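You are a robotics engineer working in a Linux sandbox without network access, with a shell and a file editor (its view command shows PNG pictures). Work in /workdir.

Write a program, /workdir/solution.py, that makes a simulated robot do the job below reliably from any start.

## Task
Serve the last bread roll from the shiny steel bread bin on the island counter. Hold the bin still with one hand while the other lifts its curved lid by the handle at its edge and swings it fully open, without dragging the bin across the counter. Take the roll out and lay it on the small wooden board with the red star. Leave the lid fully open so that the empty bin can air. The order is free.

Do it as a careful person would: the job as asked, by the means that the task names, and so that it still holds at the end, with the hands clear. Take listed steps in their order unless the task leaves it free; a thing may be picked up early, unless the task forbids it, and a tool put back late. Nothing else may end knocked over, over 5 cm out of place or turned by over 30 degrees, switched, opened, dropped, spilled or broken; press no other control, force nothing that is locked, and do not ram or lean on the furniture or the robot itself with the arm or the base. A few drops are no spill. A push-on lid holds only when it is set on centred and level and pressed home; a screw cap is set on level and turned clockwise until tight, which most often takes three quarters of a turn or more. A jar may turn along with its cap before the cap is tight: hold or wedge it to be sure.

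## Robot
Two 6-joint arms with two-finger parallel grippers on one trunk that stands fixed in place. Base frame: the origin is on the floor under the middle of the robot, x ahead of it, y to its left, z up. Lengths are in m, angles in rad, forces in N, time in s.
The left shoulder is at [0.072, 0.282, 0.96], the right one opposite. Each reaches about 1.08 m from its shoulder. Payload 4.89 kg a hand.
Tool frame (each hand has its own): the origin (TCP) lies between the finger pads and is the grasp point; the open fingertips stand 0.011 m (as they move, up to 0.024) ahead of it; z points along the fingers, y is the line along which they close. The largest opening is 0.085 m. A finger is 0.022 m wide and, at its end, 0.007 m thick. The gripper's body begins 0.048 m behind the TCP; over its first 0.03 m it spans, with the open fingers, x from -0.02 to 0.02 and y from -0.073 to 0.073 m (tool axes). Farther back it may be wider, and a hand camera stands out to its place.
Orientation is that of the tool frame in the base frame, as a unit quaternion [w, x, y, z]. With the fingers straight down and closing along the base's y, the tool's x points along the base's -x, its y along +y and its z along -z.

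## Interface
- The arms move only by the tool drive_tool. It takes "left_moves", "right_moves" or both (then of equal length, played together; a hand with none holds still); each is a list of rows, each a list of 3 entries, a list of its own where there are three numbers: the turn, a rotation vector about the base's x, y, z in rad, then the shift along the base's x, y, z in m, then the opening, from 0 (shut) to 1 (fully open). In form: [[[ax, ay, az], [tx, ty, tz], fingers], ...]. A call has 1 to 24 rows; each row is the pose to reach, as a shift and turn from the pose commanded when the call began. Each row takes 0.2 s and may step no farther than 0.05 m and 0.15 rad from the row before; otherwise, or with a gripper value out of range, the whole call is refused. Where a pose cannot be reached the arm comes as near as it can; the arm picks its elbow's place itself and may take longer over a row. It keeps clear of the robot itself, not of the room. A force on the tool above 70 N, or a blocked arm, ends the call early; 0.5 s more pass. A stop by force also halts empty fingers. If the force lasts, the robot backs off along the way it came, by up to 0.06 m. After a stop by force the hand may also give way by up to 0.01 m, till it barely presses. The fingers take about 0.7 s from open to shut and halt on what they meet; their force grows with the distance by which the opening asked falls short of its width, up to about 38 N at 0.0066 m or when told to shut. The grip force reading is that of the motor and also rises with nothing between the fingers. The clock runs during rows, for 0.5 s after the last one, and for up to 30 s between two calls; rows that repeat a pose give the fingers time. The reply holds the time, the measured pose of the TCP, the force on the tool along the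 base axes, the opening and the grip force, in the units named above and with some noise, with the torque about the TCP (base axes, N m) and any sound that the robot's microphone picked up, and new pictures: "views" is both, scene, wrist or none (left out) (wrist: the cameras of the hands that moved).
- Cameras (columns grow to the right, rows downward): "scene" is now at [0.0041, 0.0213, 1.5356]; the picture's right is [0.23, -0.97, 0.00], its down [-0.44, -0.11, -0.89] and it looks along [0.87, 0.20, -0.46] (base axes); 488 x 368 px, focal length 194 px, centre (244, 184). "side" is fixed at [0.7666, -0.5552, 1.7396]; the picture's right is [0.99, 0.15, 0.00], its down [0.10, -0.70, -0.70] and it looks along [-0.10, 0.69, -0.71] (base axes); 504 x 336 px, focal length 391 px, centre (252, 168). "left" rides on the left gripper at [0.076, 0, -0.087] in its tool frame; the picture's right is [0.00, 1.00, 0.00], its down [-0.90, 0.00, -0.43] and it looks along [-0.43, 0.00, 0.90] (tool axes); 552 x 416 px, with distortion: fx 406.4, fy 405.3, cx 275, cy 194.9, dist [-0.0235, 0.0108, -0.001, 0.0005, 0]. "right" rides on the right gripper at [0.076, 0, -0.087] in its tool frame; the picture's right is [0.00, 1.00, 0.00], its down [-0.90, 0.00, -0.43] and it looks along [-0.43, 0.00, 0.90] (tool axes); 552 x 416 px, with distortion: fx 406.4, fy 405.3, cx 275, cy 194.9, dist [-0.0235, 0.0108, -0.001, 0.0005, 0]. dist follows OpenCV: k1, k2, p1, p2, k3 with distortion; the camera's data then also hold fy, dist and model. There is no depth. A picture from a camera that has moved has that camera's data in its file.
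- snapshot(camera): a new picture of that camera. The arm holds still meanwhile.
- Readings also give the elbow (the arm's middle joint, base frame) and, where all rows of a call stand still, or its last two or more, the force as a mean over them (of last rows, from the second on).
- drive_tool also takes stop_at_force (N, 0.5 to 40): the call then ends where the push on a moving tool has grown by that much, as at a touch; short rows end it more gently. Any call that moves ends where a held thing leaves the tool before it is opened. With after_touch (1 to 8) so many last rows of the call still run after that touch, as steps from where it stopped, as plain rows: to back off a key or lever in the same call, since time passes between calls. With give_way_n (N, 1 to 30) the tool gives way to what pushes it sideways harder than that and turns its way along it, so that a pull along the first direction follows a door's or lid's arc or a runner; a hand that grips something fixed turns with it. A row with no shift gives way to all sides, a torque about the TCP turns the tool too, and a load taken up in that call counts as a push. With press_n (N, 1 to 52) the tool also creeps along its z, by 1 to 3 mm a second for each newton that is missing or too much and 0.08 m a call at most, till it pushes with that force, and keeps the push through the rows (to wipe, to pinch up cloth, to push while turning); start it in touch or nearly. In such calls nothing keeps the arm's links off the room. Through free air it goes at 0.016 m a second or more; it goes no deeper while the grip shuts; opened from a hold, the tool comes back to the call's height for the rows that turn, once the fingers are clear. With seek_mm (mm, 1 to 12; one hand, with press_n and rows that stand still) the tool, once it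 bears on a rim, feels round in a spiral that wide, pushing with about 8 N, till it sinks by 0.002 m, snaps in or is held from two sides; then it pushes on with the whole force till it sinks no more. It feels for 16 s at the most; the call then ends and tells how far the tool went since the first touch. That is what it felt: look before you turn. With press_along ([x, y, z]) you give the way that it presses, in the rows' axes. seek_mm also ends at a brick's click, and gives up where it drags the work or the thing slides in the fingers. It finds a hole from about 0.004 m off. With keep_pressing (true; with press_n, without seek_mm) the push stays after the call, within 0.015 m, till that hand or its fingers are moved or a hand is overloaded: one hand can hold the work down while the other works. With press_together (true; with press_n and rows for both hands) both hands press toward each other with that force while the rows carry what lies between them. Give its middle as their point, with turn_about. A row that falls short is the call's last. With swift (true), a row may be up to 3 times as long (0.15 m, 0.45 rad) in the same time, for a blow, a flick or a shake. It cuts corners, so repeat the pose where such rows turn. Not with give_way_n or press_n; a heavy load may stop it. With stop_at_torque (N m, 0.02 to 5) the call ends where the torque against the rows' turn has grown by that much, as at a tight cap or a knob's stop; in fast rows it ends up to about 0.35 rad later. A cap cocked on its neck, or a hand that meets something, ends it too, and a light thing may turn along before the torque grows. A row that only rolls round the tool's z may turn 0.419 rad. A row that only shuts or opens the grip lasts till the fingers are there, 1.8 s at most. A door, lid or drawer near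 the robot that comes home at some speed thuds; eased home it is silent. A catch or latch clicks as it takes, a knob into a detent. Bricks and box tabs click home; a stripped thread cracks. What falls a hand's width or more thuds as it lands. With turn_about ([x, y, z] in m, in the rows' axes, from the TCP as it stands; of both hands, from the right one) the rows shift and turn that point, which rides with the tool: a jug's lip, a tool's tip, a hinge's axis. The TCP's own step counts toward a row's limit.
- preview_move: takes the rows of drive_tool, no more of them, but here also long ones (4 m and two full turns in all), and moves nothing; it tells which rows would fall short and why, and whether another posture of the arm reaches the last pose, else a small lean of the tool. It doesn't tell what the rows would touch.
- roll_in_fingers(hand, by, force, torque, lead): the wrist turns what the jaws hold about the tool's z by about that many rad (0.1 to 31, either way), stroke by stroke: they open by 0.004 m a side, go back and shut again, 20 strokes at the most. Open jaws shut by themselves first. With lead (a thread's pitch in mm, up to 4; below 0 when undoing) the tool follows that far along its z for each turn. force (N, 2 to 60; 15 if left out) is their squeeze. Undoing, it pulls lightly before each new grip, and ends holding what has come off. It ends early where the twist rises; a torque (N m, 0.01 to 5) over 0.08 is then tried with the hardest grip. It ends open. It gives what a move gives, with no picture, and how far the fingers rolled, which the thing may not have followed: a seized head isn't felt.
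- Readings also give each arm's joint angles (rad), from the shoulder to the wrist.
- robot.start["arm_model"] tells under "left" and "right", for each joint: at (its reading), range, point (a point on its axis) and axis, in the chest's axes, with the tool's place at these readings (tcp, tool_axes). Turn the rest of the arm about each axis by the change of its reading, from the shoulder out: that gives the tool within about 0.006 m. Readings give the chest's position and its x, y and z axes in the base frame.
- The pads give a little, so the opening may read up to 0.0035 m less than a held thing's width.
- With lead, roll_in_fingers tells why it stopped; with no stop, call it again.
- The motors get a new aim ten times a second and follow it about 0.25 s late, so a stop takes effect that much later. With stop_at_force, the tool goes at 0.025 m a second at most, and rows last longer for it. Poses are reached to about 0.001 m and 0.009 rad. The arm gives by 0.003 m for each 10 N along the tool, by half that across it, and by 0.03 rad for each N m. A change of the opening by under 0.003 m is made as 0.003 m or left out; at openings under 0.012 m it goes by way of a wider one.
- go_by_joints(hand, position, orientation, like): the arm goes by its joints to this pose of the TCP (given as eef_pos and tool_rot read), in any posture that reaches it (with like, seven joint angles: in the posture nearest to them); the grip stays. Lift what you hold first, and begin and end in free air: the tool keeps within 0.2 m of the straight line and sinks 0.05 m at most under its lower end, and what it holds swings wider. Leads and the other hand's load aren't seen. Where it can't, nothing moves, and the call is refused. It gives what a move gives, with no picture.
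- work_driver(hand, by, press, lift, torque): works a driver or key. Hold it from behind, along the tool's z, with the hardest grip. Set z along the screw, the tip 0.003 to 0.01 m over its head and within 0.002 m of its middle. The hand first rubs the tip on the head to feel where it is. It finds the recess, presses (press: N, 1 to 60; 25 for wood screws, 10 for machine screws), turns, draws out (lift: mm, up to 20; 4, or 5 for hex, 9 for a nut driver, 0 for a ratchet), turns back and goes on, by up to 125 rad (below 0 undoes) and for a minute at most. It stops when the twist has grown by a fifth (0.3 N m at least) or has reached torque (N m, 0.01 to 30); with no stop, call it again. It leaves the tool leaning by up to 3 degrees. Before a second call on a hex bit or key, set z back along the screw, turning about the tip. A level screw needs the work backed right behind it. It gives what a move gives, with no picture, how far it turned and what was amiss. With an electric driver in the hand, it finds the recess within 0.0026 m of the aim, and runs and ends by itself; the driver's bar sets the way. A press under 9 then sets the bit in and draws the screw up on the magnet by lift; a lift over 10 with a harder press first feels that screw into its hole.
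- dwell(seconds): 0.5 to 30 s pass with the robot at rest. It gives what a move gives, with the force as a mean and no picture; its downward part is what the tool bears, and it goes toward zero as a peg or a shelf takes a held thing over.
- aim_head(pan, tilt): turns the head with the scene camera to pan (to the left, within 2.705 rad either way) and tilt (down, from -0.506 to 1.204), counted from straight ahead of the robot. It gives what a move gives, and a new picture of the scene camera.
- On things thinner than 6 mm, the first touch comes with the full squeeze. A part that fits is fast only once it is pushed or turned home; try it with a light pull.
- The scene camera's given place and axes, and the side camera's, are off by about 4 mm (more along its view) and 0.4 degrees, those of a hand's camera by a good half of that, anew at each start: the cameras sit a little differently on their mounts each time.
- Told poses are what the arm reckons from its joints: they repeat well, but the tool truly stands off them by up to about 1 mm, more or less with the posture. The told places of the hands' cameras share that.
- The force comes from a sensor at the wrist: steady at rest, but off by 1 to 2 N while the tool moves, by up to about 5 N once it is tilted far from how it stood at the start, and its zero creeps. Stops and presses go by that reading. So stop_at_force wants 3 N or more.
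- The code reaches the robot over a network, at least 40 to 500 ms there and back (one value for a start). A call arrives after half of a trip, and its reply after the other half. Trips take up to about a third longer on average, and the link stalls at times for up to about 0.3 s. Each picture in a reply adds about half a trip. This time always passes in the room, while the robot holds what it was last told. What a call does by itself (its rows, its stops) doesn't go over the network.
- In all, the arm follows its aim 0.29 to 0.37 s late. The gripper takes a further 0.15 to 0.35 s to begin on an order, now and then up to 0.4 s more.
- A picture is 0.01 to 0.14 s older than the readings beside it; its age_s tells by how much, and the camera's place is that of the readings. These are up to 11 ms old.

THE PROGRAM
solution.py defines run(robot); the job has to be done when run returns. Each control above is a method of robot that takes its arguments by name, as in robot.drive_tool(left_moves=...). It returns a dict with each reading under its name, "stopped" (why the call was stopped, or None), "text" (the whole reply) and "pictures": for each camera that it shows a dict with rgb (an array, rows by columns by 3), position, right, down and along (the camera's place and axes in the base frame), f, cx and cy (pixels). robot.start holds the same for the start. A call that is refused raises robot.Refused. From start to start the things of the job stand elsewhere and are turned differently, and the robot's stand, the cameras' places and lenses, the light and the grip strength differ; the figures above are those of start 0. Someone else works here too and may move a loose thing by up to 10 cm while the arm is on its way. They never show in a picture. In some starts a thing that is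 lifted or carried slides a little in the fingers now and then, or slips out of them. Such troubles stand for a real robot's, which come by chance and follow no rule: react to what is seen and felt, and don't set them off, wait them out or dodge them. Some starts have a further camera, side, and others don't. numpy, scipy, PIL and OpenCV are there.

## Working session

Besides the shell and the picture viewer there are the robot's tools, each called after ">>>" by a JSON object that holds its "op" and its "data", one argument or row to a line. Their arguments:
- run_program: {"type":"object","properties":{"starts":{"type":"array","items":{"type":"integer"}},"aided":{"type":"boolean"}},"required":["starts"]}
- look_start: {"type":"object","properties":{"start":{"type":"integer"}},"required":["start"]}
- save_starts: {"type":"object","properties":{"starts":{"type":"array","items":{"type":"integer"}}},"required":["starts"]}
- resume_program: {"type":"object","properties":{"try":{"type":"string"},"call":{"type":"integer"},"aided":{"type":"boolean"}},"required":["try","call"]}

Start 0 reads:
t: 0.0
left_eef_pos: [0.4602, 0.3197, 1.2682]
left_tool_rot: [-0.001, 0.0, 1.0, 0.0]
left_contact_force: [0.0, 0.0, 0.0]
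left_moment: [0.0, 0.0, 0.0]
left_gripper_width: 0.0853
left_finger_force: 0.1
left_joint angles: [-0.086, -0.185, 0.0, 1.41, 1.223, 1.571, -0.086]
left_elbow: [-0.0179, 0.406, 1.3778]
right_eef_pos: [0.384, -0.056, 1.2728]
right_tool_rot: [0.0, 0.0, 1.0, 0.0]
right_contact_force: [0.0, 0.0, 0.0]
right_moment: [0.0, 0.0, 0.0]
right_gripper_width: 0.0853
right_finger_force: 0.0
right_joint angles: [0.565, -0.003, 0.0, 1.236, 1.234, 1.571, 0.565]
right_elbow: [0.0549, -0.4149, 1.385]
chest position: [0.0001, 0.0002, 0.9598]
chest axes: [[1.0, 0.0, 0.0], [0.0, 1.0, 0.0], [0.0, 0.0, 1.0]]
head pan, tilt: [0.232, 0.475]
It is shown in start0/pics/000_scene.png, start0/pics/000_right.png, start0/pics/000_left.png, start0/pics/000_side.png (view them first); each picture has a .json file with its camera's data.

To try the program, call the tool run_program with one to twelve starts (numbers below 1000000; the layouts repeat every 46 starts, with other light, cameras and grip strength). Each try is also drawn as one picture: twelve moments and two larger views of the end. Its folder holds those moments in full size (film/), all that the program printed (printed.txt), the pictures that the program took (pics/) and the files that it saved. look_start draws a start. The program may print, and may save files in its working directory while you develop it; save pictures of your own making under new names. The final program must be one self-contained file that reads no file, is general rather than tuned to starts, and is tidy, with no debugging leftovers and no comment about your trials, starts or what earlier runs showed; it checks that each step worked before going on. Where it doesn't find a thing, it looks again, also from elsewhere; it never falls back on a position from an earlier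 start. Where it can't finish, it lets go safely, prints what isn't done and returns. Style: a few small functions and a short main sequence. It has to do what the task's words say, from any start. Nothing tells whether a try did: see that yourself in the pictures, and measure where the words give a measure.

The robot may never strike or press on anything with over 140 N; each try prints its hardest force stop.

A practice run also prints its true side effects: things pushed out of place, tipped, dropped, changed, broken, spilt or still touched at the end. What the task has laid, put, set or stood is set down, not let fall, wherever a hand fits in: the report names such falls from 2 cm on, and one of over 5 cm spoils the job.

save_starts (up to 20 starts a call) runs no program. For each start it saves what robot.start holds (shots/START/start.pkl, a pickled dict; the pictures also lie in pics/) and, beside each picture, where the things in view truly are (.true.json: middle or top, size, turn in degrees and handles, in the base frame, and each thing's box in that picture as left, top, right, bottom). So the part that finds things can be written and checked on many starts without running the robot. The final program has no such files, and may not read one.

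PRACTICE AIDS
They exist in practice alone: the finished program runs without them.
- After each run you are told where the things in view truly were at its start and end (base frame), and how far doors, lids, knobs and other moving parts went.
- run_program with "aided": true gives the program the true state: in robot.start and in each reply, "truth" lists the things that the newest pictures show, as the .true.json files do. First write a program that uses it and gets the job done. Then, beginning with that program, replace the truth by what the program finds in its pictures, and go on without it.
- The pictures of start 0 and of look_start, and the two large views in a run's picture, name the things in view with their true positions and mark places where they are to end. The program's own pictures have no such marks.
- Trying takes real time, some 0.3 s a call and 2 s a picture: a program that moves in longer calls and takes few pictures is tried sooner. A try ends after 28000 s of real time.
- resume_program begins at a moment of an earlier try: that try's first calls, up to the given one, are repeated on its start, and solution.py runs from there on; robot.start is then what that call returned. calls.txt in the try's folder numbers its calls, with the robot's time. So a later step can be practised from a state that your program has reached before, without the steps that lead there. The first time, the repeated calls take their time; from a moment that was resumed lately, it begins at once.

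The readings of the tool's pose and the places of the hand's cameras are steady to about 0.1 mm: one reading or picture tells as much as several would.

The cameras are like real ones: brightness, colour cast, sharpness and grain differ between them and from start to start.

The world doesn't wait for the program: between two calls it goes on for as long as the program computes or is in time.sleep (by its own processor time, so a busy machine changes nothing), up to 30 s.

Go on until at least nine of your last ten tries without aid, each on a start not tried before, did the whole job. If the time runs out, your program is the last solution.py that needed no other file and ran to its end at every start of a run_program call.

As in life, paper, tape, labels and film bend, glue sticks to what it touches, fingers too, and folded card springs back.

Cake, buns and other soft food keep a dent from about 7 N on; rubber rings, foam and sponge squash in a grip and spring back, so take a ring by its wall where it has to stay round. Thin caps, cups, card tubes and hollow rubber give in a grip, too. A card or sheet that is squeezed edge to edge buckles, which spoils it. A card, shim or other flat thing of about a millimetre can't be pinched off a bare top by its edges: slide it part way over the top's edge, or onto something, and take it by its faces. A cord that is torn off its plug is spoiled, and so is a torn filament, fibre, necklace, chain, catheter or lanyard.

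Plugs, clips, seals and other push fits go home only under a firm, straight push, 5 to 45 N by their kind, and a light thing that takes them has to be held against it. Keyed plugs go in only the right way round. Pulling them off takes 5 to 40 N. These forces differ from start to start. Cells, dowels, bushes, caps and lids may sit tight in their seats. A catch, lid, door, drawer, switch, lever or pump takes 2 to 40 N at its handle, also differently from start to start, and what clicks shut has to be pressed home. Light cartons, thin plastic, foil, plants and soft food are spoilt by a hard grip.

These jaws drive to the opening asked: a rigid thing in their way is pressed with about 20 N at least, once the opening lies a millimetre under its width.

```bash
cd /workdir; ls -laR . | head -50; cat start0/pics/*.json; nproc; python3 -c "import cv2, scipy, numpy; print(cv2.__version__, scipy.__version__, numpy.__version__)"; pip list 2>/dev/null | head -50
```

```text
.:
total 16
drwxr-xr-x  4 agent agent 4096 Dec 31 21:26 .
drwxr-xr-x 22 root  root  4096 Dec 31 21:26 ..
drwxr-xr-x  2 agent agent 4096 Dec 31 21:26 pics
drwxr-xr-x  3 agent agent 4096 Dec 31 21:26 start0

./pics:
total 8
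drwxr-xr-x 2 agent agent 4096 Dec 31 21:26 .
drwxr-xr-x 4 agent agent 4096 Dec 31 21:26 ..

./start0:
total 12
drwxr-xr-x 3 agent agent 4096 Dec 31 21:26 .
drwxr-xr-x 4 agent agent 4096 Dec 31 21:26 ..
drwxr-xr-x 2 agent agent 4096 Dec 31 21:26 pics

./start0/pics:
total 1016
drwxr-xr-x 2 agent agent   4096 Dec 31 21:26 .
drwxr-xr-x 3 agent agent   4096 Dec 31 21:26 ..
-rw-r--r-- 1 agent agent    271 Jan  1  1970 000_left.json
-rw-r--r-- 1 agent agent 234391 Jan  1  1970 000_left.png
-rw-r--r-- 1 agent agent    271 Jan  1  1970 000_right.json
-rw-r--r-- 1 agent agent 249012 Jan  1  1970 000_right.png
-rw-r--r-- 1 agent agent    198 Jan  1  1970 000_scene.json
-rw-r--r-- 1 agent agent 284385 Jan  1  1970 000_scene.png
-rw-r--r-- 1 agent agent    197 Jan  1  1970 000_side.json
-rw-r--r-- 1 agent agent 240288 Jan  1  1970 000_side.png
{"position": [0.3844, 0.3195, 1.3549], "right": [0.0011, 1.0, 0.0005], "down": [0.9034, -0.0012, 0.4287], "along": [0.4287, -0.0, -0.9034], "f": 406.4, "cx": 275.0, "cy": 194.9, "fy": 405.3, "dist": [-0.0235, 0.0108, -0.001, 0.0005, 0], "model": "radial", "age_s": 0.025}{"position": [0.3074, -0.0559, 1.3593], "right": [0.0, 1.0, 0.0009], "down": [0.9029, -0.0004, 0.4301], "along": [0.4301, 0.0008, -0.9029], "f": 406.4, "cx": 275.0, "cy": 194.9, "fy": 405.3, "dist": [-0.0235, 0.0108, -0.001, 0.0005, 0], "model": "radial", "age_s": 0.024}{"position": [0.0041, 0.0213, 1.5356], "right": [0.2303, -0.9731, 0.0], "down": [-0.4441, -0.1051, -0.8898], "along": [0.8659, 0.2049, -0.4564], "f": 193.5, "cx": 244.0, "cy": 184.0, "age_s": 0.038}{"position": [0.7666, -0.5552, 1.7396], "right": [0.9893, 0.1457, 0.0], "down": [0.1037, -0.7046, -0.702], "along": [-0.1022, 0.6945, -0.7122], "f": 390.9, "cx": 252.0, "cy": 168.0, "age_s": 0.116}2
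4.12.0 1.16.1 2.3.5
```

View /workdir/start0/pics/000_scene.png

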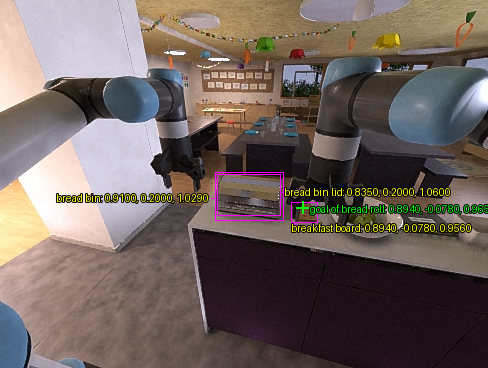

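View /workdir/start0/pics/000_right.png

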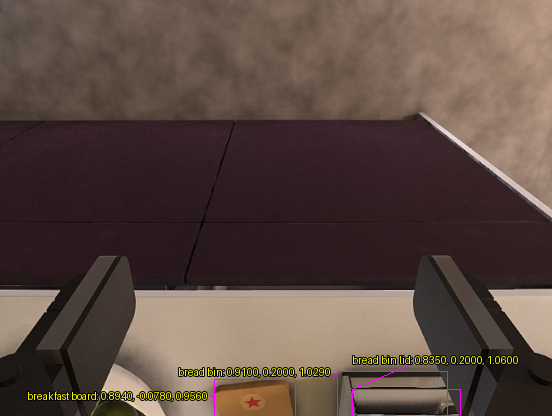

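View /workdir/start0/pics/000_left.png

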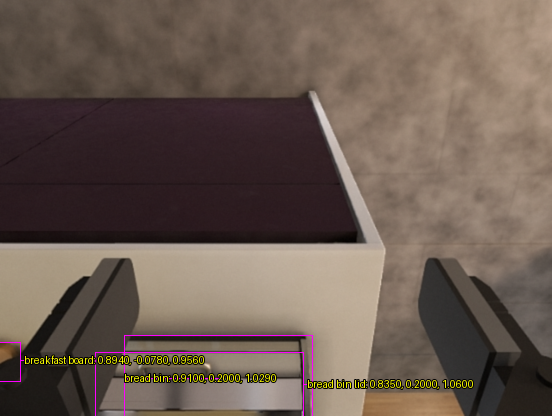

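View /workdir/start0/pics/000_side.png

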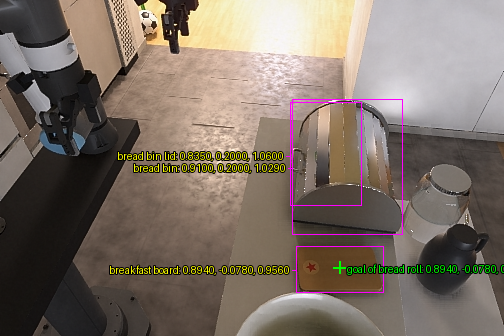

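>>> {"op": "save_starts", "data": {
  "starts": [0,1,2,3,4,5,6,7,8,9,10,11,12,13,14,15,16,17,18,19]
}}

```text
shots/0: start.pkl, pics/000_scene.true.json, pics/000_right.true.json, pics/000_left.true.json, pics/000_side.true.json
shots/1: start.pkl, pics/000_scene.true.json, pics/000_right.true.json, pics/000_left.true.json, pics/000_side.true.json
shots/2: start.pkl, pics/000_scene.true.json, pics/000_right.true.json, pics/000_left.true.json, pics/000_side.true.json
shots/3: start.pkl, pics/000_scene.true.json, pics/000_right.true.json, pics/000_left.true.json, pics/000_side.true.json
shots/4: start.pkl, pics/000_scene.true.json, pics/000_right.true.json, pics/000_left.true.json, pics/000_side.true.json
shots/5: start.pkl, pics/000_scene.true.json, pics/000_right.true.json, pics/000_left.true.json, pics/000_side.true.json
shots/6: start.pkl, pics/000_scene.true.json, pics/000_right.true.json, pics/000_left.true.json, pics/000_side.true.json
shots/7: start.pkl, pics/000_scene.true.json, pics/000_right.true.json, pics/000_left.true.json, pics/000_side.true.json
shots/8: start.pkl, pics/000_scene.true.json, pics/000_right.true.json, pics/000_left.true.json, pics/000_side.true.json
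shots/9: start.pkl, pics/000_scene.true.json, pics/000_right.true.json, pics/000_left.true.json, pics/000_side.true.json
shots/10: start.pkl, pics/000_scene.true.json, pics/000_right.true.json, pics/000_left.true.json, pics/000_side.true.json
shots/11: start.pkl, pics/000_scene.true.json, pics/000_right.true.json, pics/000_left.true.json, pics/000_side.true.json
shots/12: start.pkl, pics/000_scene.true.json, pics/000_right.true.json, pics/000_left.true.json, pics/000_side.true.json
shots/13: start.pkl, pics/000_scene.true.json, pics/000_right.true.json, pics/000_left.true.json, pics/000_side.true.json
shots/14: start.pkl, pics/000_scene.true.json, pics/000_right.true.json, pics/000_left.true.json, pics/000_side.true.json
shots/15: start.pkl, pics/000_scene.true.json, pics/000_right.true.json, pics/000_left.true.json, pics/000_side.true.json
shots/16: start.pkl, pics/000_scene.true.json, pics/000_right.true.json, pics/000_left.true.json, pics/000_side.true.json
shots/17: start.pkl, pics/000_scene.true.json, pics/000_right.true.json, pics/000_left.true.json, pics/000_side.true.json
shots/18: start.pkl, pics/000_scene.true.json, pics/000_right.true.json, pics/000_left.true.json, pics/000_side.true.json
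shots/19: start.pkl, pics/000_scene.true.json, pics/000_right.true.json, pics/000_left.true.json, pics/000_side.true.json
```

```bash
cd /workdir; ls shots/0 shots/0/pics; cat shots/0/pics/000_scene.true.json; echo; cat shots/0/pics/000_side.true.json; echo; python3 -c "
import pickle
s=pickle.load(open('shots/0/start.pkl','rb'))
for k,v in s.items():
    if k=='pictures':
        for c,p in v.items(): print(c,{a:(b if a!='rgb' else b.shape) for a,b in p.items()})
    else: print(k,':',v)
"
```

```text
shots/0:
pics
start.pkl

shots/0/pics:
000_left.json
000_left.png
000_left.true.json
000_right.json
000_right.png
000_right.true.json
000_scene.json
000_scene.png
000_scene.true.json
000_side.json
000_side.png
000_side.true.json
{"time_s": 0.0, "things": [{"name": "bread bin", "centre": [0.91, 0.2, 1.029], "size": [0.32, 0.258, 0.159], "yaw": -90.0, "tilt": 0, "foot_top_z": [0.95, 1.109], "box": [215, 172, 283, 220]}, {"name": "bread bin lid", "centre": [0.835, 0.2, 1.06], "handles": [[0.768, 0.2, 1.013]], "moves": "turns", "axis": [0.0, 1.0, 0.0], "pivot": [0.91, 0.2, 0.98], "now": -0.0, "shut_open": [0.0, 82.0], "box": [217, 174, 280, 215]}, {"name": "breakfast board", "centre": [0.894, -0.078, 0.956], "size": [0.11, 0.18, 0.012], "yaw": 99.0, "tilt": 0, "foot_top_z": [0.95, 0.962], "box": [291, 202, 317, 222]}]}
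{"time_s": 0.0, "things": [{"name": "bread bin", "centre": [0.91, 0.2, 1.029], "size": [0.32, 0.258, 0.159], "yaw": -90.0, "tilt": 0, "foot_top_z": [0.95, 1.109], "box": [292, 99, 402, 234]}, {"name": "bread bin lid", "centre": [0.835, 0.2, 1.06], "handles": [[0.768, 0.2, 1.013]], "moves": "turns", "axis": [0.0, 1.0, 0.0], "pivot": [0.91, 0.2, 0.98], "now": -0.0, "shut_open": [0.0, 82.0], "box": [290, 102, 361, 205]}, {"name": "breakfast board", "centre": [0.894, -0.078, 0.956], "size": [0.11, 0.18, 0.012], "yaw": 99.0, "tilt": 0, "foot_top_z": [0.95, 0.962], "box": [296, 246, 383, 292]}]}
stopped : None
text : t: 0.0
left_eef_pos: [0.4602, 0.3197, 1.2682]
left_tool_rot: [-0.001, 0.0, 1.0, 0.0]
left_contact_force: [0.0, 0.0, 0.0]
left_moment: [0.0, 0.0, 0.0]
left_gripper_width: 0.0853
left_finger_force: 0.1
left_joint angles: [-0.086, -0.185, 0.0, 1.41, 1.223, 1.571, -0.086]
left_elbow: [-0.0179, 0.406, 1.3778]
right_eef_pos: [0.384, -0.056, 1.2728]
right_tool_rot: [0.0, 0.0, 1.0, 0.0]
right_contact_force: [0.0, 0.0, 0.0]
right_moment: [0.0, 0.0, 0.0]
right_gripper_width: 0.0853
right_finger_force: 0.0
right_joint angles: [0.565, -0.003, 0.0, 1.236, 1.234, 1.571, 0.565]
right_elbow: [0.0549, -0.4149, 1.385]
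chest position: [0.0001, 0.0002, 0.9598]
chest axes: [[1.0, 0.0, 0.0], [0.0, 1.0, 0.0], [0.0, 0.0, 1.0]]
head pan, tilt: [0.232, 0.475]
t : 0.0
left_eef_pos : [0.4602, 0.3197, 1.2682]
left_tool_rot : [-0.001, 0.0, 1.0, 0.0]
left_contact_force : [0.0, 0.0, 0.0]
left_moment : [0.0, 0.0, 0.0]
left_gripper_width : 0.0853
left_finger_force : 0.1
left_joint angles : [-0.086, -0.185, 0.0, 1.41, 1.223, 1.571, -0.086]
left_elbow : [-0.0179, 0.406, 1.3778]
right_eef_pos : [0.384, -0.056, 1.2728]
right_tool_rot : [0.0, 0.0, 1.0, 0.0]
right_contact_force : [0.0, 0.0, 0.0]
right_moment : [0.0, 0.0, 0.0]
right_gripper_width : 0.0853
right_finger_force : 0.0
right_joint angles : [0.565, -0.003, 0.0, 1.236, 1.234, 1.571, 0.565]
right_elbow : [0.0549, -0.4149, 1.385]
chest position : [0.0001, 0.0002, 0.9598]
chest axes : [[1.0, 0.0, 0.0], [0.0, 1.0, 0.0], [0.0, 0.0, 1.0]]
head pan, tilt : [0.232, 0.475]
scene {'position': array([0.0041, 0.0213, 1.5356]), 'right': array([ 0.2303, -0.9731,  0.    ]), 'down': array([-0.4441, -0.1051, -0.8898]), 'along': array([ 0.8659,  0.2049, -0.4564]), 'f': 193.5, 'cx': 244.0, 'cy': 184.0, 'age_s': 0.038, 'rgb': (368, 488, 3)}
right {'position': array([ 0.3074, -0.0559,  1.3593]), 'right': array([0.e+00, 1.e+00, 9.e-04]), 'down': array([ 9.029e-01, -4.000e-04,  4.301e-01]), 'along': array([ 4.301e-01,  8.000e-04, -9.029e-01]), 'f': 406.4, 'cx': 275.0, 'cy': 194.9, 'fy': 405.3, 'dist': array([-0.0235,  0.0108, -0.001 ,  0.0005,  0.    ]), 'model': 'radial', 'age_s': 0.024, 'rgb': (416, 552, 3)}
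left {'position': array([0.3844, 0.3195, 1.3549]), 'right': array([1.1e-03, 1.0e+00, 5.0e-04]), 'down': array([ 0.9034, -0.0012,  0.4287]), 'along': array([ 0.4287, -0.    , -0.9034]), 'f': 406.4, 'cx': 275.0, 'cy': 194.9, 'fy': 405.3, 'dist': array([-0.0235,  0.0108, -0.001 ,  0.0005,  0.    ]), 'model': 'radial', 'age_s': 0.025, 'rgb': (416, 552, 3)}
side {'position': array([ 0.7666, -0.5552,  1.7396]), 'right': array([0.9893, 0.1457, 0.    ]), 'down': array([ 0.1037, -0.7046, -0.702 ]), 'along': array([-0.1022,  0.6945, -0.7122]), 'f': 390.9, 'cx': 252.0, 'cy': 168.0, 'age_s': 0.116, 'rgb': (336, 504, 3)}
arm_model : {'left': {'at': [-0.08535, -0.18553, 0.0, 1.41092, 1.22382, 1.57045, -0.08587], 'range': [[-2.96706, 2.96706], [-1.65806, 1.95477], [0.0, 0.0], [0.03491, 2.86234], [-1.15192, 4.76475], [-2.96706, 2.96706], [-3.05433, 3.05433]], 'point': [[0.06, 0.42, 0.0], [0.0718, 0.2825, 0.0], [0.0718, 0.2825, 0.0], [-0.0175, 0.4063, 0.4177], [0.35, 0.4378, 0.5504], [0.3608, 0.3112, 0.5504], [0.4603, 0.3197, 0.4503]], 'axis': [[0.0, 0.0, -1.0], [-0.0852, 0.9964, 0.0], [0.0, 0.0, 0.0], [-0.0852, 0.9964, 0.0], [0.0852, -0.9964, 0.0], [0.9964, 0.0852, -0.0015], [0.0015, 0.0004, 1.0]], 'slides': [False, False, False, False, False, False, False], 'tcp': [0.4601, 0.3197, 0.3083], 'tool_axes': [[-1.0, 0.0006, 0.0015], [0.0006, 1.0, -0.0004], [-0.0015, -0.0004, -1.0]]}, 'right': {'at': [0.56496, -0.00332, 0.0, 1.23657, 1.23325, 1.5708, 0.56461], 'range': [[-2.96706, 2.96706], [-1.65806, 1.95477], [0.0, 0.0], [0.03491, 2.86234], [-1.15192, 4.76475], [-2.96706, 2.96706], [-3.05433, 3.05433]], 'point': [[0.06, -0.42, 0.0], [-0.0139, -0.3034, 0.0], [-0.0139, -0.3034, 0.0], [0.0551, -0.4148, 0.425], [0.3675, -0.2168, 0.5548], [0.2995, -0.1096, 0.5548], [0.384, -0.056, 0.4548]], 'axis':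 [[0.0, 0.0, 1.0], [-0.5353, 0.8447, 0.0], [0.0, 0.0, 0.0], [-0.5353, 0.8447, 0.0], [0.5353, -0.8447, 0.0], [-0.8447, -0.5353, 0.0], [0.0001, 0.0, -1.0]], 'slides': [False, False, False, False, False, False, False], 'tcp': [0.384, -0.056, 0.3128], 'tool_axes': [[-1.0, -0.0002, -0.0001], [-0.0002, 1.0, 0.0], [0.0001, 0.0, -1.0]]}}
```

>>> {"op": "save_starts", "data": {
  "starts": [20,21,22,23,24,25,26,27,28,29,30,31,32,33]
}}

```text
shots/20: start.pkl, pics/000_scene.true.json, pics/000_right.true.json, pics/000_left.true.json, pics/000_side.true.json
shots/21: start.pkl, pics/000_scene.true.json, pics/000_right.true.json, pics/000_left.true.json, pics/000_side.true.json
shots/22: start.pkl, pics/000_scene.true.json, pics/000_right.true.json, pics/000_left.true.json, pics/000_side.true.json
shots/23: start.pkl, pics/000_scene.true.json, pics/000_right.true.json, pics/000_left.true.json, pics/000_side.true.json
shots/24: start.pkl, pics/000_scene.true.json, pics/000_right.true.json, pics/000_left.true.json, pics/000_side.true.json
shots/25: start.pkl, pics/000_scene.true.json, pics/000_right.true.json, pics/000_left.true.json, pics/000_side.true.json
shots/26: start.pkl, pics/000_scene.true.json, pics/000_right.true.json, pics/000_left.true.json, pics/000_side.true.json
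shots/27: start.pkl, pics/000_scene.true.json, pics/000_right.true.json, pics/000_left.true.json, pics/000_side.true.json
shots/28: start.pkl, pics/000_scene.true.json, pics/000_right.true.json, pics/000_left.true.json, pics/000_side.true.json
shots/29: start.pkl, pics/000_scene.true.json, pics/000_right.true.json, pics/000_left.true.json, pics/000_side.true.json
shots/30: start.pkl, pics/000_scene.true.json, pics/000_right.true.json, pics/000_left.true.json, pics/000_side.true.json
shots/31: start.pkl, pics/000_scene.true.json, pics/000_right.true.json, pics/000_left.true.json, pics/000_side.true.json
shots/32: start.pkl, pics/000_scene.true.json, pics/000_right.true.json, pics/000_left.true.json, pics/000_side.true.json
shots/33: start.pkl, pics/000_scene.true.json, pics/000_right.true.json, pics/000_left.true.json, pics/000_side.true.json
```

```bash
cd /workdir; mkdir -p dev; cat > dev/summ.py <<'E'
import pickle, json, glob, os, numpy as np
for i in sorted(int(d) for d in os.listdir('shots')):
    s=pickle.load(open(f'shots/{i}/start.pkl','rb'))
    th={}
    for f in glob.glob(f'shots/{i}/pics/*.true.json'):
        for t in json.load(open(f))['things']: th[t['name']]=t
    b=th.get('bread bin'); l=th.get('bread bin lid'); o=th.get('breakfast board')
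    print(i,'bin',b['centre'],b['size'],b['yaw'],b['foot_top_z'],'| h',l['handles'],l['pivot'],l['now'],l['shut_open'],'| board',o and (o['centre'],o['size'],o['yaw']),[k for k in th if k not in('bread bin','bread bin lid','breakfast board')], list(s['pictures']))
    print('     L',s['left_eef_pos'],'R',s['right_eef_pos'],s['chest position'],s['head pan, tilt'],[(c,p['rgb'].shape[:2],p['f']) for c,p in s['pictures'].items()])
E
python3 dev/summ.py
```

```text
0 bin [0.91, 0.2, 1.029] [0.32, 0.258, 0.159] -90.0 [0.95, 1.109] | h [[0.768, 0.2, 1.013]] [0.91, 0.2, 0.98] -0.0 [0.0, 82.0] | board ([0.894, -0.078, 0.956], [0.11, 0.18, 0.012], 99.0) [] ['scene', 'right', 'left', 'side']
     L [0.4602, 0.3197, 1.2682] R [0.384, -0.056, 1.2728] [0.0001, 0.0002, 0.9598] [0.232, 0.475] [('scene', (368, 488), 193.5), ('right', (416, 552), 406.4), ('left', (416, 552), 406.4), ('side', (336, 504), 390.9)]
1 bin [0.858, 0.253, 1.029] [0.32, 0.258, 0.159] -12.0 [0.95, 1.109] | h [[0.829, 0.114, 1.013]] [0.858, 0.253, 0.98] -0.0 [0.0, 82.0] | board ([0.731, -0.126, 0.956], [0.11, 0.18, 0.012], -80.0) [] ['scene', 'right', 'left', 'side']
     L [0.3818, 0.2808, 1.3491] R [0.3837, -0.0573, 1.2365] [0.0001, -0.0001, 0.9599] [-0.005, 0.738] [('scene', (368, 488), 220.3), ('right', (416, 552), 406.4), ('left', (416, 552), 406.4), ('side', (336, 504), 348.1)]
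2 bin [0.895, 0.178, 1.029] [0.32, 0.258, 0.159] -90.0 [0.95, 1.109] | h [[0.753, 0.179, 1.013]] [0.895, 0.178, 0.98] -0.0 [0.0, 82.0] | board ([0.944, -0.079, 0.956], [0.11, 0.18, 0.012], 80.0) [] ['scene', 'right', 'left', 'side']
     L [0.3136, 0.2285, 1.3556] R [0.373, -0.1071, 1.2362] [-0.0001, -0.0001, 0.9601] [-0.098, 0.663] [('scene', (368, 488), 184.1), ('right', (416, 552), 406.4), ('left', (416, 552), 406.4), ('side', (336, 504), 461.6)]
3 bin [0.874, 0.211, 1.029] [0.32, 0.258, 0.159] -99.0 [0.95, 1.109] | h [[0.734, 0.233, 1.013]] [0.874, 0.211, 0.98] -0.0 [0.0, 82.0] | board ([0.836, -0.11, 0.956], [0.11, 0.18, 0.012], -87.0) [] ['scene', 'right', 'left', 'side']
     L [0.3894, 0.2701, 1.2801] R [0.3761, -0.0939, 1.2364] [0.0001, 0.0001, 0.9599] [0.253, 0.723] [('scene', (368, 488), 200.7), ('right', (416, 552), 406.4), ('left', (416, 552), 406.4), ('side', (336, 504), 325.7)]
4 bin [0.812, 0.205, 1.029] [0.32, 0.258, 0.159] -147.0 [0.95, 1.109] | h [[0.735, 0.324, 1.013]] [0.812, 0.205, 0.98] -0.0 [0.0, 82.0] | board ([0.676, -0.176, 0.956], [0.11, 0.18, 0.012], -98.0) [] ['scene', 'right', 'left', 'side']
     L [0.3627, 0.3046, 1.3563] R [0.3837, -0.0567, 1.2362] [0.0001, 0.0, 0.9602] [0.072, 0.504] [('scene', (368, 488), 208.1), ('right', (416, 552), 406.4), ('left', (416, 552), 406.4), ('side', (336, 504), 461.6)]
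5 bin [0.823, 0.164, 1.029] [0.32, 0.258, 0.159] -29.0 [0.95, 1.109] | h [[0.755, 0.04, 1.013]] [0.823, 0.164, 0.98] -0.0 [0.0, 82.0] | board ([0.906, -0.174, 0.956], [0.11, 0.18, 0.012], -71.0) [] ['scene', 'right', 'left', 'side']
     L [0.4966, 0.2606, 1.2367] R [0.4531, -0.1408, 1.2367] [-0.0, -0.0, 0.9599] [0.091, 0.616] [('scene', (368, 488), 239.8), ('right', (416, 552), 406.4), ('left', (416, 552), 406.4), ('side', (336, 504), 329.5)]
6 bin [0.96, 0.15, 1.029] [0.32, 0.258, 0.159] -90.0 [0.95, 1.109] | h [[0.818, 0.15, 1.013]] [0.96, 0.15, 0.98] -0.0 [0.0, 82.0] | board ([0.849, -0.088, 0.956], [0.11, 0.18, 0.012], -88.0) [] ['scene', 'right', 'left', 'side']
     L [0.3954, 0.2632, 1.2966] R [0.3678, -0.122, 1.3187] [-0.0, 0.0001, 0.9599] [-0.002, 0.384] [('scene', (368, 488), 204.2), ('right', (416, 552), 406.4), ('left', (416, 552), 406.4), ('side', (336, 504), 409.3)]
7 bin [0.91, 0.15, 1.029] [0.32, 0.258, 0.159] -90.0 [0.95, 1.109] | h [[0.768, 0.15, 1.013]] [0.91, 0.15, 0.98] -0.0 [0.0, 82.0] | board ([0.82, -0.133, 0.956], [0.11, 0.18, 0.012], 71.0) [] ['scene', 'right', 'left', 'side']
     L [0.3159, 0.2252, 1.3331] R [0.3701, -0.1176, 1.3092] [-0.0002, 0.0, 0.9601] [-0.052, 0.358] [('scene', (368, 488), 200.6), ('right', (416, 552), 406.4), ('left', (416, 552), 406.4), ('side', (336, 504), 419.9)]
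8 bin [0.908, 0.232, 1.029] [0.32, 0.258, 0.159] -109.0 [0.95, 1.109] | h [[0.774, 0.279, 1.013]] [0.908, 0.232, 0.98] -0.0 [0.0, 82.0] | board ([0.86, -0.046, 0.956], [0.11, 0.18, 0.012], 80.0) [] ['scene', 'right', 'left', 'side']
     L [0.3268, 0.2095, 1.3527] R [0.3851, -0.0387, 1.3063] [-0.0001, -0.0, 0.96] [0.195, 0.536] [('scene', (368, 488), 192.3), ('right', (416, 552), 406.4), ('left', (416, 552), 406.4), ('side', (336, 504), 374.7)]
9 bin [0.874, 0.222, 1.029] [0.32, 0.258, 0.159] -109.0 [0.95, 1.109] | h [[0.74, 0.27, 1.013]] [0.874, 0.222, 0.98] -0.0 [0.0, 82.0] | board ([0.844, -0.095, 0.956], [0.11, 0.18, 0.012], 82.0) [] ['scene', 'right', 'left', 'side']
     L [0.4817, 0.2863, 1.2368] R [0.3846, -0.0499, 1.2981] [-0.0003, 0.0001, 0.9599] [0.291, 0.665] [('scene', (368, 488), 184.2), ('right', (416, 552), 406.4), ('left', (416, 552), 406.4), ('side', (336, 504), 456.5)]
10 bin [0.901, 0.169, 1.029] [0.32, 0.258, 0.159] -14.0 [0.95, 1.109] | h [[0.866, 0.032, 1.013]] [0.901, 0.169, 0.98] -0.0 [0.0, 82.0] | board ([0.805, -0.16, 0.956], [0.11, 0.18, 0.012], 86.0) [] ['scene', 'right', 'left', 'side']
     L [0.3966, 0.261, 1.2804] R [0.4365, -0.1854, 1.2617] [0.0003, 0.0001, 0.96] [0.278, 0.705] [('scene', (368, 488), 217.2), ('right', (416, 552), 406.4), ('left', (416, 552), 406.4), ('side', (336, 504), 451.5)]
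11 bin [0.824, 0.273, 1.029] [0.32, 0.258, 0.159] -82.0 [0.95, 1.109] | h [[0.683, 0.254, 1.013]] [0.824, 0.273, 0.98] -0.0 [0.0, 82.0] | board ([0.674, -0.069, 0.956], [0.11, 0.18, 0.012], -98.0) [] ['scene', 'right', 'left', 'side']
     L [0.4963, 0.349, 1.2598] R [0.3782, -0.0841, 1.2364] [-0.0, -0.0001, 0.9601] [0.124, 0.583] [('scene', (368, 488), 208.0), ('right', (416, 552), 406.4), ('left', (416, 552), 406.4), ('side', (336, 504), 461.6)]
12 bin [0.827, 0.204, 1.029] [0.32, 0.258, 0.159] -166.0 [0.95, 1.109] | h [[0.793, 0.342, 1.013]] [0.827, 0.204, 0.98] -0.0 [0.0, 82.0] | board ([0.776, -0.052, 0.956], [0.11, 0.18, 0.012], 81.0) [] ['scene', 'right', 'left', 'side']
     L [0.3512, 0.3187, 1.3405] R [0.3839, -0.0563, 1.2374] [-0.0, 0.0, 0.9599] [0.337, 0.433] [('scene', (368, 488), 212.3), ('right', (416, 552), 406.4), ('left', (416, 552), 406.4), ('side', (336, 504), 461.6)]
13 bin [0.839, 0.198, 1.029] [0.32, 0.258, 0.159] -11.0 [0.95, 1.109] | h [[0.813, 0.059, 1.013]] [0.839, 0.198, 0.98] -0.0 [0.0, 82.0] | board ([0.76, -0.131, 0.956], [0.11, 0.18, 0.012], -114.0) [] ['scene', 'right', 'left', 'side']
     L [0.3973, 0.2589, 1.2779] R [0.4403, -0.1761, 1.2369] [-0.0001, 0.0, 0.96] [0.213, 0.433] [('scene', (368, 488), 195.1), ('right', (416, 552), 406.4), ('left', (416, 552), 406.4), ('side', (336, 504), 344.3)]
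14 bin [0.796, 0.241, 1.029] [0.32, 0.258, 0.159] -143.0 [0.95, 1.109] | h [[0.71, 0.354, 1.013]] [0.796, 0.241, 0.98] -0.0 [0.0, 82.0] | board ([0.884, -0.145, 0.956], [0.11, 0.18, 0.012], 95.0) [] ['scene', 'right', 'left', 'side']
     L [0.3158, 0.2253, 1.3594] R [0.3869, -0.028, 1.2371] [0.0, -0.0, 0.96] [0.215, 0.501] [('scene', (368, 488), 237.7), ('right', (416, 552), 406.4), ('left', (416, 552), 406.4), ('side', (336, 504), 461.6)]
15 bin [0.825, 0.3, 1.029] [0.32, 0.258, 0.159] -122.0 [0.95, 1.109] | h [[0.705, 0.376, 1.013]] [0.825, 0.3, 0.98] -0.0 [0.0, 82.0] | board ([0.818, -0.012, 0.956], [0.11, 0.18, 0.012], 115.0) [] ['scene', 'right', 'left', 'side']
     L [0.3327, 0.3379, 1.3644] R [0.3823, -0.0675, 1.2695] [-0.0001, -0.0001, 0.96] [0.351, 0.684] [('scene', (368, 488), 247.7), ('right', (416, 552), 406.4), ('left', (416, 552), 406.4), ('side', (336, 504), 461.6)]
16 bin [0.86, 0.15, 1.029] [0.32, 0.258, 0.159] -90.0 [0.95, 1.109] | h [[0.718, 0.15, 1.013]] [0.86, 0.15, 0.98] -0.0 [0.0, 82.0] | board ([0.814, -0.093, 0.956], [0.11, 0.18, 0.012], 97.0) [] ['scene', 'right', 'left', 'side']
     L [0.4123, 0.2329, 1.2705] R [0.4528, -0.1412, 1.2368] [0.0, 0.0001, 0.96] [0.112, 0.557] [('scene', (368, 488), 219.8), ('right', (416, 552), 406.4), ('left', (416, 552), 406.4), ('side', (336, 504), 367.9)]
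17 bin [0.824, 0.176, 1.029] [0.32, 0.258, 0.159] -150.0 [0.95, 1.109] | h [[0.753, 0.299, 1.013]] [0.824, 0.176, 0.98] -0.0 [0.0, 82.0] | board ([0.914, -0.18, 0.956], [0.11, 0.18, 0.012], 107.0) [] ['scene', 'right', 'left', 'side']
     L [0.3325, 0.1999, 1.3028] R [0.4539, -0.1372, 1.2371] [-0.0001, -0.0, 0.9603] [0.082, 0.752] [('scene', (368, 488), 211.5), ('right', (416, 552), 406.4), ('left', (416, 552), 406.4), ('side', (336, 504), 461.6)]
18 bin [0.849, 0.204, 1.029] [0.32, 0.258, 0.159] -162.0 [0.95, 1.109] | h [[0.806, 0.339, 1.013]] [0.849, 0.204, 0.98] -0.0 [0.0, 82.0] | board ([0.857, -0.1, 0.956], [0.11, 0.18, 0.012], -80.0) [] ['scene', 'right', 'left', 'side']
     L [0.3668, 0.3, 1.3116] R [0.3852, -0.0479, 1.2824] [-0.0, -0.0001, 0.9601] [0.216, 0.426] [('scene', (368, 488), 217.7), ('right', (416, 552), 406.4), ('left', (416, 552), 406.4), ('side', (336, 504), 439.8)]
19 bin [0.893, 0.192, 1.029] [0.32, 0.258, 0.159] -147.0 [0.95, 1.109] | h [[0.816, 0.312, 1.013]] [0.893, 0.192, 0.98] -0.0 [0.0, 82.0] | board ([0.865, -0.123, 0.956], [0.11, 0.18, 0.012], -179.0) [] ['scene', 'right', 'left', 'side']
     L [0.3393, 0.1878, 1.3416] R [0.3717, -0.1119, 1.3012] [0.0001, 0.0, 0.9601] [-0.009, 0.59] [('scene', (368, 488), 194.0), ('right', (416, 552), 406.4), ('left', (416, 552), 406.4), ('side', (336, 504), 461.6)]
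20 bin [0.848, 0.247, 1.029] [0.32, 0.258, 0.159] -110.0 [0.95, 1.109] | h [[0.714, 0.295, 1.013]] [0.848, 0.247, 0.98] -0.0 [0.0, 82.0] | board ([0.859, -0.108, 0.956], [0.11, 0.18, 0.012], -109.0) [] ['scene', 'right', 'left', 'side']
     L [0.3852, 0.2769, 1.3263] R [0.3841, -0.058, 1.2363] [-0.0, 0.0, 0.9599] [0.103, 0.759] [('scene', (368, 488), 191.8), ('right', (416, 552), 406.4), ('left', (416, 552), 406.4), ('side', (336, 504), 461.6)]
21 bin [0.842, 0.204, 1.029] [0.32, 0.258, 0.159] -60.0 [0.95, 1.109] | h [[0.719, 0.134, 1.013]] [0.842, 0.204, 0.98] -0.0 [0.0, 82.0] | board ([0.888, -0.151, 0.956], [0.11, 0.18, 0.012], 95.0) [] ['scene', 'right', 'left', 'side']
     L [0.4272, 0.2061, 1.2634] R [0.3737, -0.1036, 1.2366] [-0.0, 0.0002, 0.96] [0.0, 0.442] [('scene', (368, 488), 186.6), ('right', (416, 552), 406.4), ('left', (416, 552), 406.4), ('side', (336, 504), 364.3)]
22 bin [0.816, 0.149, 1.029] [0.32, 0.258, 0.159] -113.0 [0.95, 1.109] | h [[0.685, 0.205, 1.013]] [0.816, 0.149, 0.98] -0.0 [0.0, 82.0] | board ([0.836, -0.146, 0.956], [0.11, 0.18, 0.012], 104.0) [] ['scene', 'right', 'left', 'side']
     L [0.3847, 0.2773, 1.3074] R [0.382, -0.069, 1.237] [0.0, -0.0, 0.9601] [0.124, 0.665] [('scene', (368, 488), 246.7), ('right', (416, 552), 406.4), ('left', (416, 552), 406.4), ('side', (336, 504), 461.6)]
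23 bin [0.96, 0.15, 1.029] [0.32, 0.258, 0.159] -90.0 [0.95, 1.109] | h [[0.818, 0.15, 1.013]] [0.96, 0.15, 0.98] -0.0 [0.0, 82.0] | board ([0.814, -0.132, 0.956], [0.11, 0.18, 0.012], -65.0) [] ['scene', 'right', 'left', 'side']
     L [0.429, 0.2025, 1.2699] R [0.4489, -0.1526, 1.2366] [0.0, -0.0001, 0.9601] [0.068, 0.583] [('scene', (368, 488), 208.6), ('right', (416, 552), 406.4), ('left', (416, 552), 406.4), ('side', (336, 504), 461.6)]
24 bin [0.811, 0.149, 1.029] [0.32, 0.258, 0.159] -113.0 [0.95, 1.109] | h [[0.68, 0.204, 1.013]] [0.811, 0.149, 0.98] -0.0 [0.0, 82.0] | board ([0.695, -0.159, 0.956], [0.11, 0.18, 0.012], 0.0) [] ['scene', 'right', 'left', 'side']
     L [0.3454, 0.1763, 1.2996] R [0.3672, -0.1253, 1.3237] [0.0001, -0.0001, 0.9602] [0.03, 0.579] [('scene', (368, 488), 187.2), ('right', (416, 552), 406.4), ('left', (416, 552), 406.4), ('side', (336, 504), 370.2)]
25 bin [0.86, 0.173, 1.029] [0.32, 0.258, 0.159] -157.0 [0.95, 1.109] | h [[0.805, 0.304, 1.013]] [0.86, 0.173, 0.98] -0.0 [0.0, 82.0] | board ([0.924, -0.126, 0.956], [0.11, 0.18, 0.012], 177.0) [] ['scene', 'right', 'left', 'side']
     L [0.3376, 0.1918, 1.3271] R [0.3739, -0.1044, 1.2573] [-0.0001, 0.0, 0.96] [0.283, 0.744] [('scene', (368, 488), 215.3), ('right', (416, 552), 406.4), ('left', (416, 552), 406.4), ('side', (336, 504), 353.8)]
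26 bin [0.833, 0.221, 1.029] [0.32, 0.258, 0.159] -168.0 [0.95, 1.109] | h [[0.803, 0.36, 1.013]] [0.833, 0.221, 0.98] -0.0 [0.0, 82.0] | board ([0.916, -0.059, 0.956], [0.11, 0.18, 0.012], -27.0) [] ['scene', 'right', 'left', 'side']
     L [0.3651, 0.3025, 1.3279] R [0.3833, -0.058, 1.237] [-0.0001, -0.0001, 0.9601] [0.269, 0.457] [('scene', (368, 488), 210.2), ('right', (416, 552), 406.4), ('left', (416, 552), 406.4), ('side', (336, 504), 440.4)]
27 bin [0.938, 0.196, 1.029] [0.32, 0.258, 0.159] -168.0 [0.95, 1.109] | h [[0.91, 0.335, 1.013]] [0.938, 0.196, 0.98] -0.0 [0.0, 82.0] | board ([0.871, -0.105, 0.956], [0.11, 0.18, 0.012], 146.0) [] ['scene', 'right', 'left', 'side']
     L [0.4005, 0.2528, 1.2756] R [0.3794, -0.0803, 1.2359] [-0.0, -0.0, 0.9602] [0.175, 0.576] [('scene', (368, 488), 246.3), ('right', (416, 552), 406.4), ('left', (416, 552), 406.4), ('side', (336, 504), 461.6)]
28 bin [0.832, 0.23, 1.029] [0.32, 0.258, 0.159] -41.0 [0.95, 1.109] | h [[0.739, 0.123, 1.013]] [0.832, 0.23, 0.98] -0.0 [0.0, 82.0] | board ([0.951, -0.101, 0.956], [0.11, 0.18, 0.012], -105.0) [] ['scene', 'right', 'left', 'side']
     L [0.3827, 0.2804, 1.3204] R [0.3797, -0.079, 1.2364] [-0.0, -0.0001, 0.96] [0.239, 0.742] [('scene', (368, 488), 218.0), ('right', (416, 552), 406.4), ('left', (416, 552), 406.4), ('side', (336, 504), 305.3)]
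29 bin [0.853, 0.22, 1.029] [0.32, 0.258, 0.159] -143.0 [0.95, 1.109] | h [[0.768, 0.333, 1.013]] [0.853, 0.22, 0.98] -0.0 [0.0, 82.0] | board ([0.948, -0.089, 0.956], [0.11, 0.18, 0.012], -9.0) [] ['scene', 'right', 'left', 'side']
     L [0.4057, 0.2457, 1.2685] R [0.3813, -0.0706, 1.3047] [0.0, -0.0001, 0.9601] [0.202, 0.604] [('scene', (368, 488), 195.7), ('right', (416, 552), 406.4), ('left', (416, 552), 406.4), ('side', (336, 504), 461.6)]
30 bin [0.853, 0.215, 1.029] [0.32, 0.258, 0.159] -61.0 [0.95, 1.109] | h [[0.729, 0.146, 1.013]] [0.853, 0.215, 0.98] -0.0 [0.0, 82.0] | board ([0.797, -0.15, 0.956], [0.11, 0.18, 0.012], 88.0) [] ['scene', 'right', 'left', 'side']
     L [0.3892, 0.2706, 1.2939] R [0.3822, -0.0659, 1.2364] [-0.0001, 0.0, 0.9599] [0.035, 0.454] [('scene', (368, 488), 199.1), ('right', (416, 552), 406.4), ('left', (416, 552), 406.4), ('side', (336, 504), 336.4)]
31 bin [0.909, 0.149, 1.029] [0.32, 0.258, 0.159] -159.0 [0.95, 1.109] | h [[0.858, 0.281, 1.013]] [0.909, 0.149, 0.98] -0.0 [0.0, 82.0] | board ([0.848, -0.118, 0.956], [0.11, 0.18, 0.012], 94.0) [] ['scene', 'right', 'left', 'side']
     L [0.3433, 0.1802, 1.3299] R [0.3776, -0.0909, 1.2371] [-0.0001, -0.0, 0.9598] [0.307, 0.569] [('scene', (368, 488), 212.9), ('right', (416, 552), 406.4), ('left', (416, 552), 406.4), ('side', (336, 504), 461.6)]
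32 bin [0.911, 0.193, 1.029] [0.32, 0.258, 0.159] -102.0 [0.95, 1.109] | h [[0.772, 0.224, 1.013]] [0.911, 0.193, 0.98] -0.0 [0.0, 82.0] | board ([0.913, -0.094, 0.956], [0.11, 0.18, 0.012], -105.0) [] ['scene', 'right', 'left', 'side']
     L [0.4708, 0.3042, 1.2619] R [0.4488, -0.153, 1.2367] [-0.0001, -0.0001, 0.9601] [0.04, 0.408] [('scene', (368, 488), 230.3), ('right', (416, 552), 406.4), ('left', (416, 552), 406.4), ('side', (336, 504), 389.5)]
33 bin [0.84, 0.222, 1.029] [0.32, 0.258, 0.159] -96.0 [0.95, 1.109] | h [[0.699, 0.238, 1.013]] [0.84, 0.222, 0.98] -0.0 [0.0, 82.0] | board ([0.797, -0.088, 0.956], [0.11, 0.18, 0.012], -55.0) [] ['scene', 'right', 'left', 'side']
     L [0.3223, 0.2161, 1.352] R [0.3824, -0.0651, 1.2362] [-0.0, 0.0, 0.9601] [0.291, 0.644] [('scene', (368, 488), 197.9), ('right', (416, 552), 406.4), ('left', (416, 552), 406.4), ('side', (336, 504), 461.6)]
```

```bash
cd /workdir; cat > dev/mont.py <<'E'
import pickle, cv2, numpy as np, sys
def mont(ids, cam, out, cols=4, sc=1):
    ims=[]
    for i in ids:
        s=pickle.load(open(f'shots/{i}/start.pkl','rb'))
        im=s['pictures'][cam]['rgb'][...,::-1].copy()
        im=cv2.resize(im,None,fx=sc,fy=sc,interpolation=cv2.INTER_CUBIC)
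        cv2.putText(im,str(i),(5,20),0,0.7,(0,255,0),2); ims.append(im)
    while len(ims)%cols: ims.append(0*ims[0])
    cv2.imwrite(out,np.vstack([np.hstack(ims[k:k+cols]) for k in range(0,len(ims),cols)]))
if __name__=='__main__':
    mont(range(0,16),'side','dev/side_a.png'); mont(range(16,32),'side','dev/side_b.png')
    mont(range(0,16),'scene','dev/scene_a.png')
E
python3 dev/mont.py
```

```text
(no output)
```

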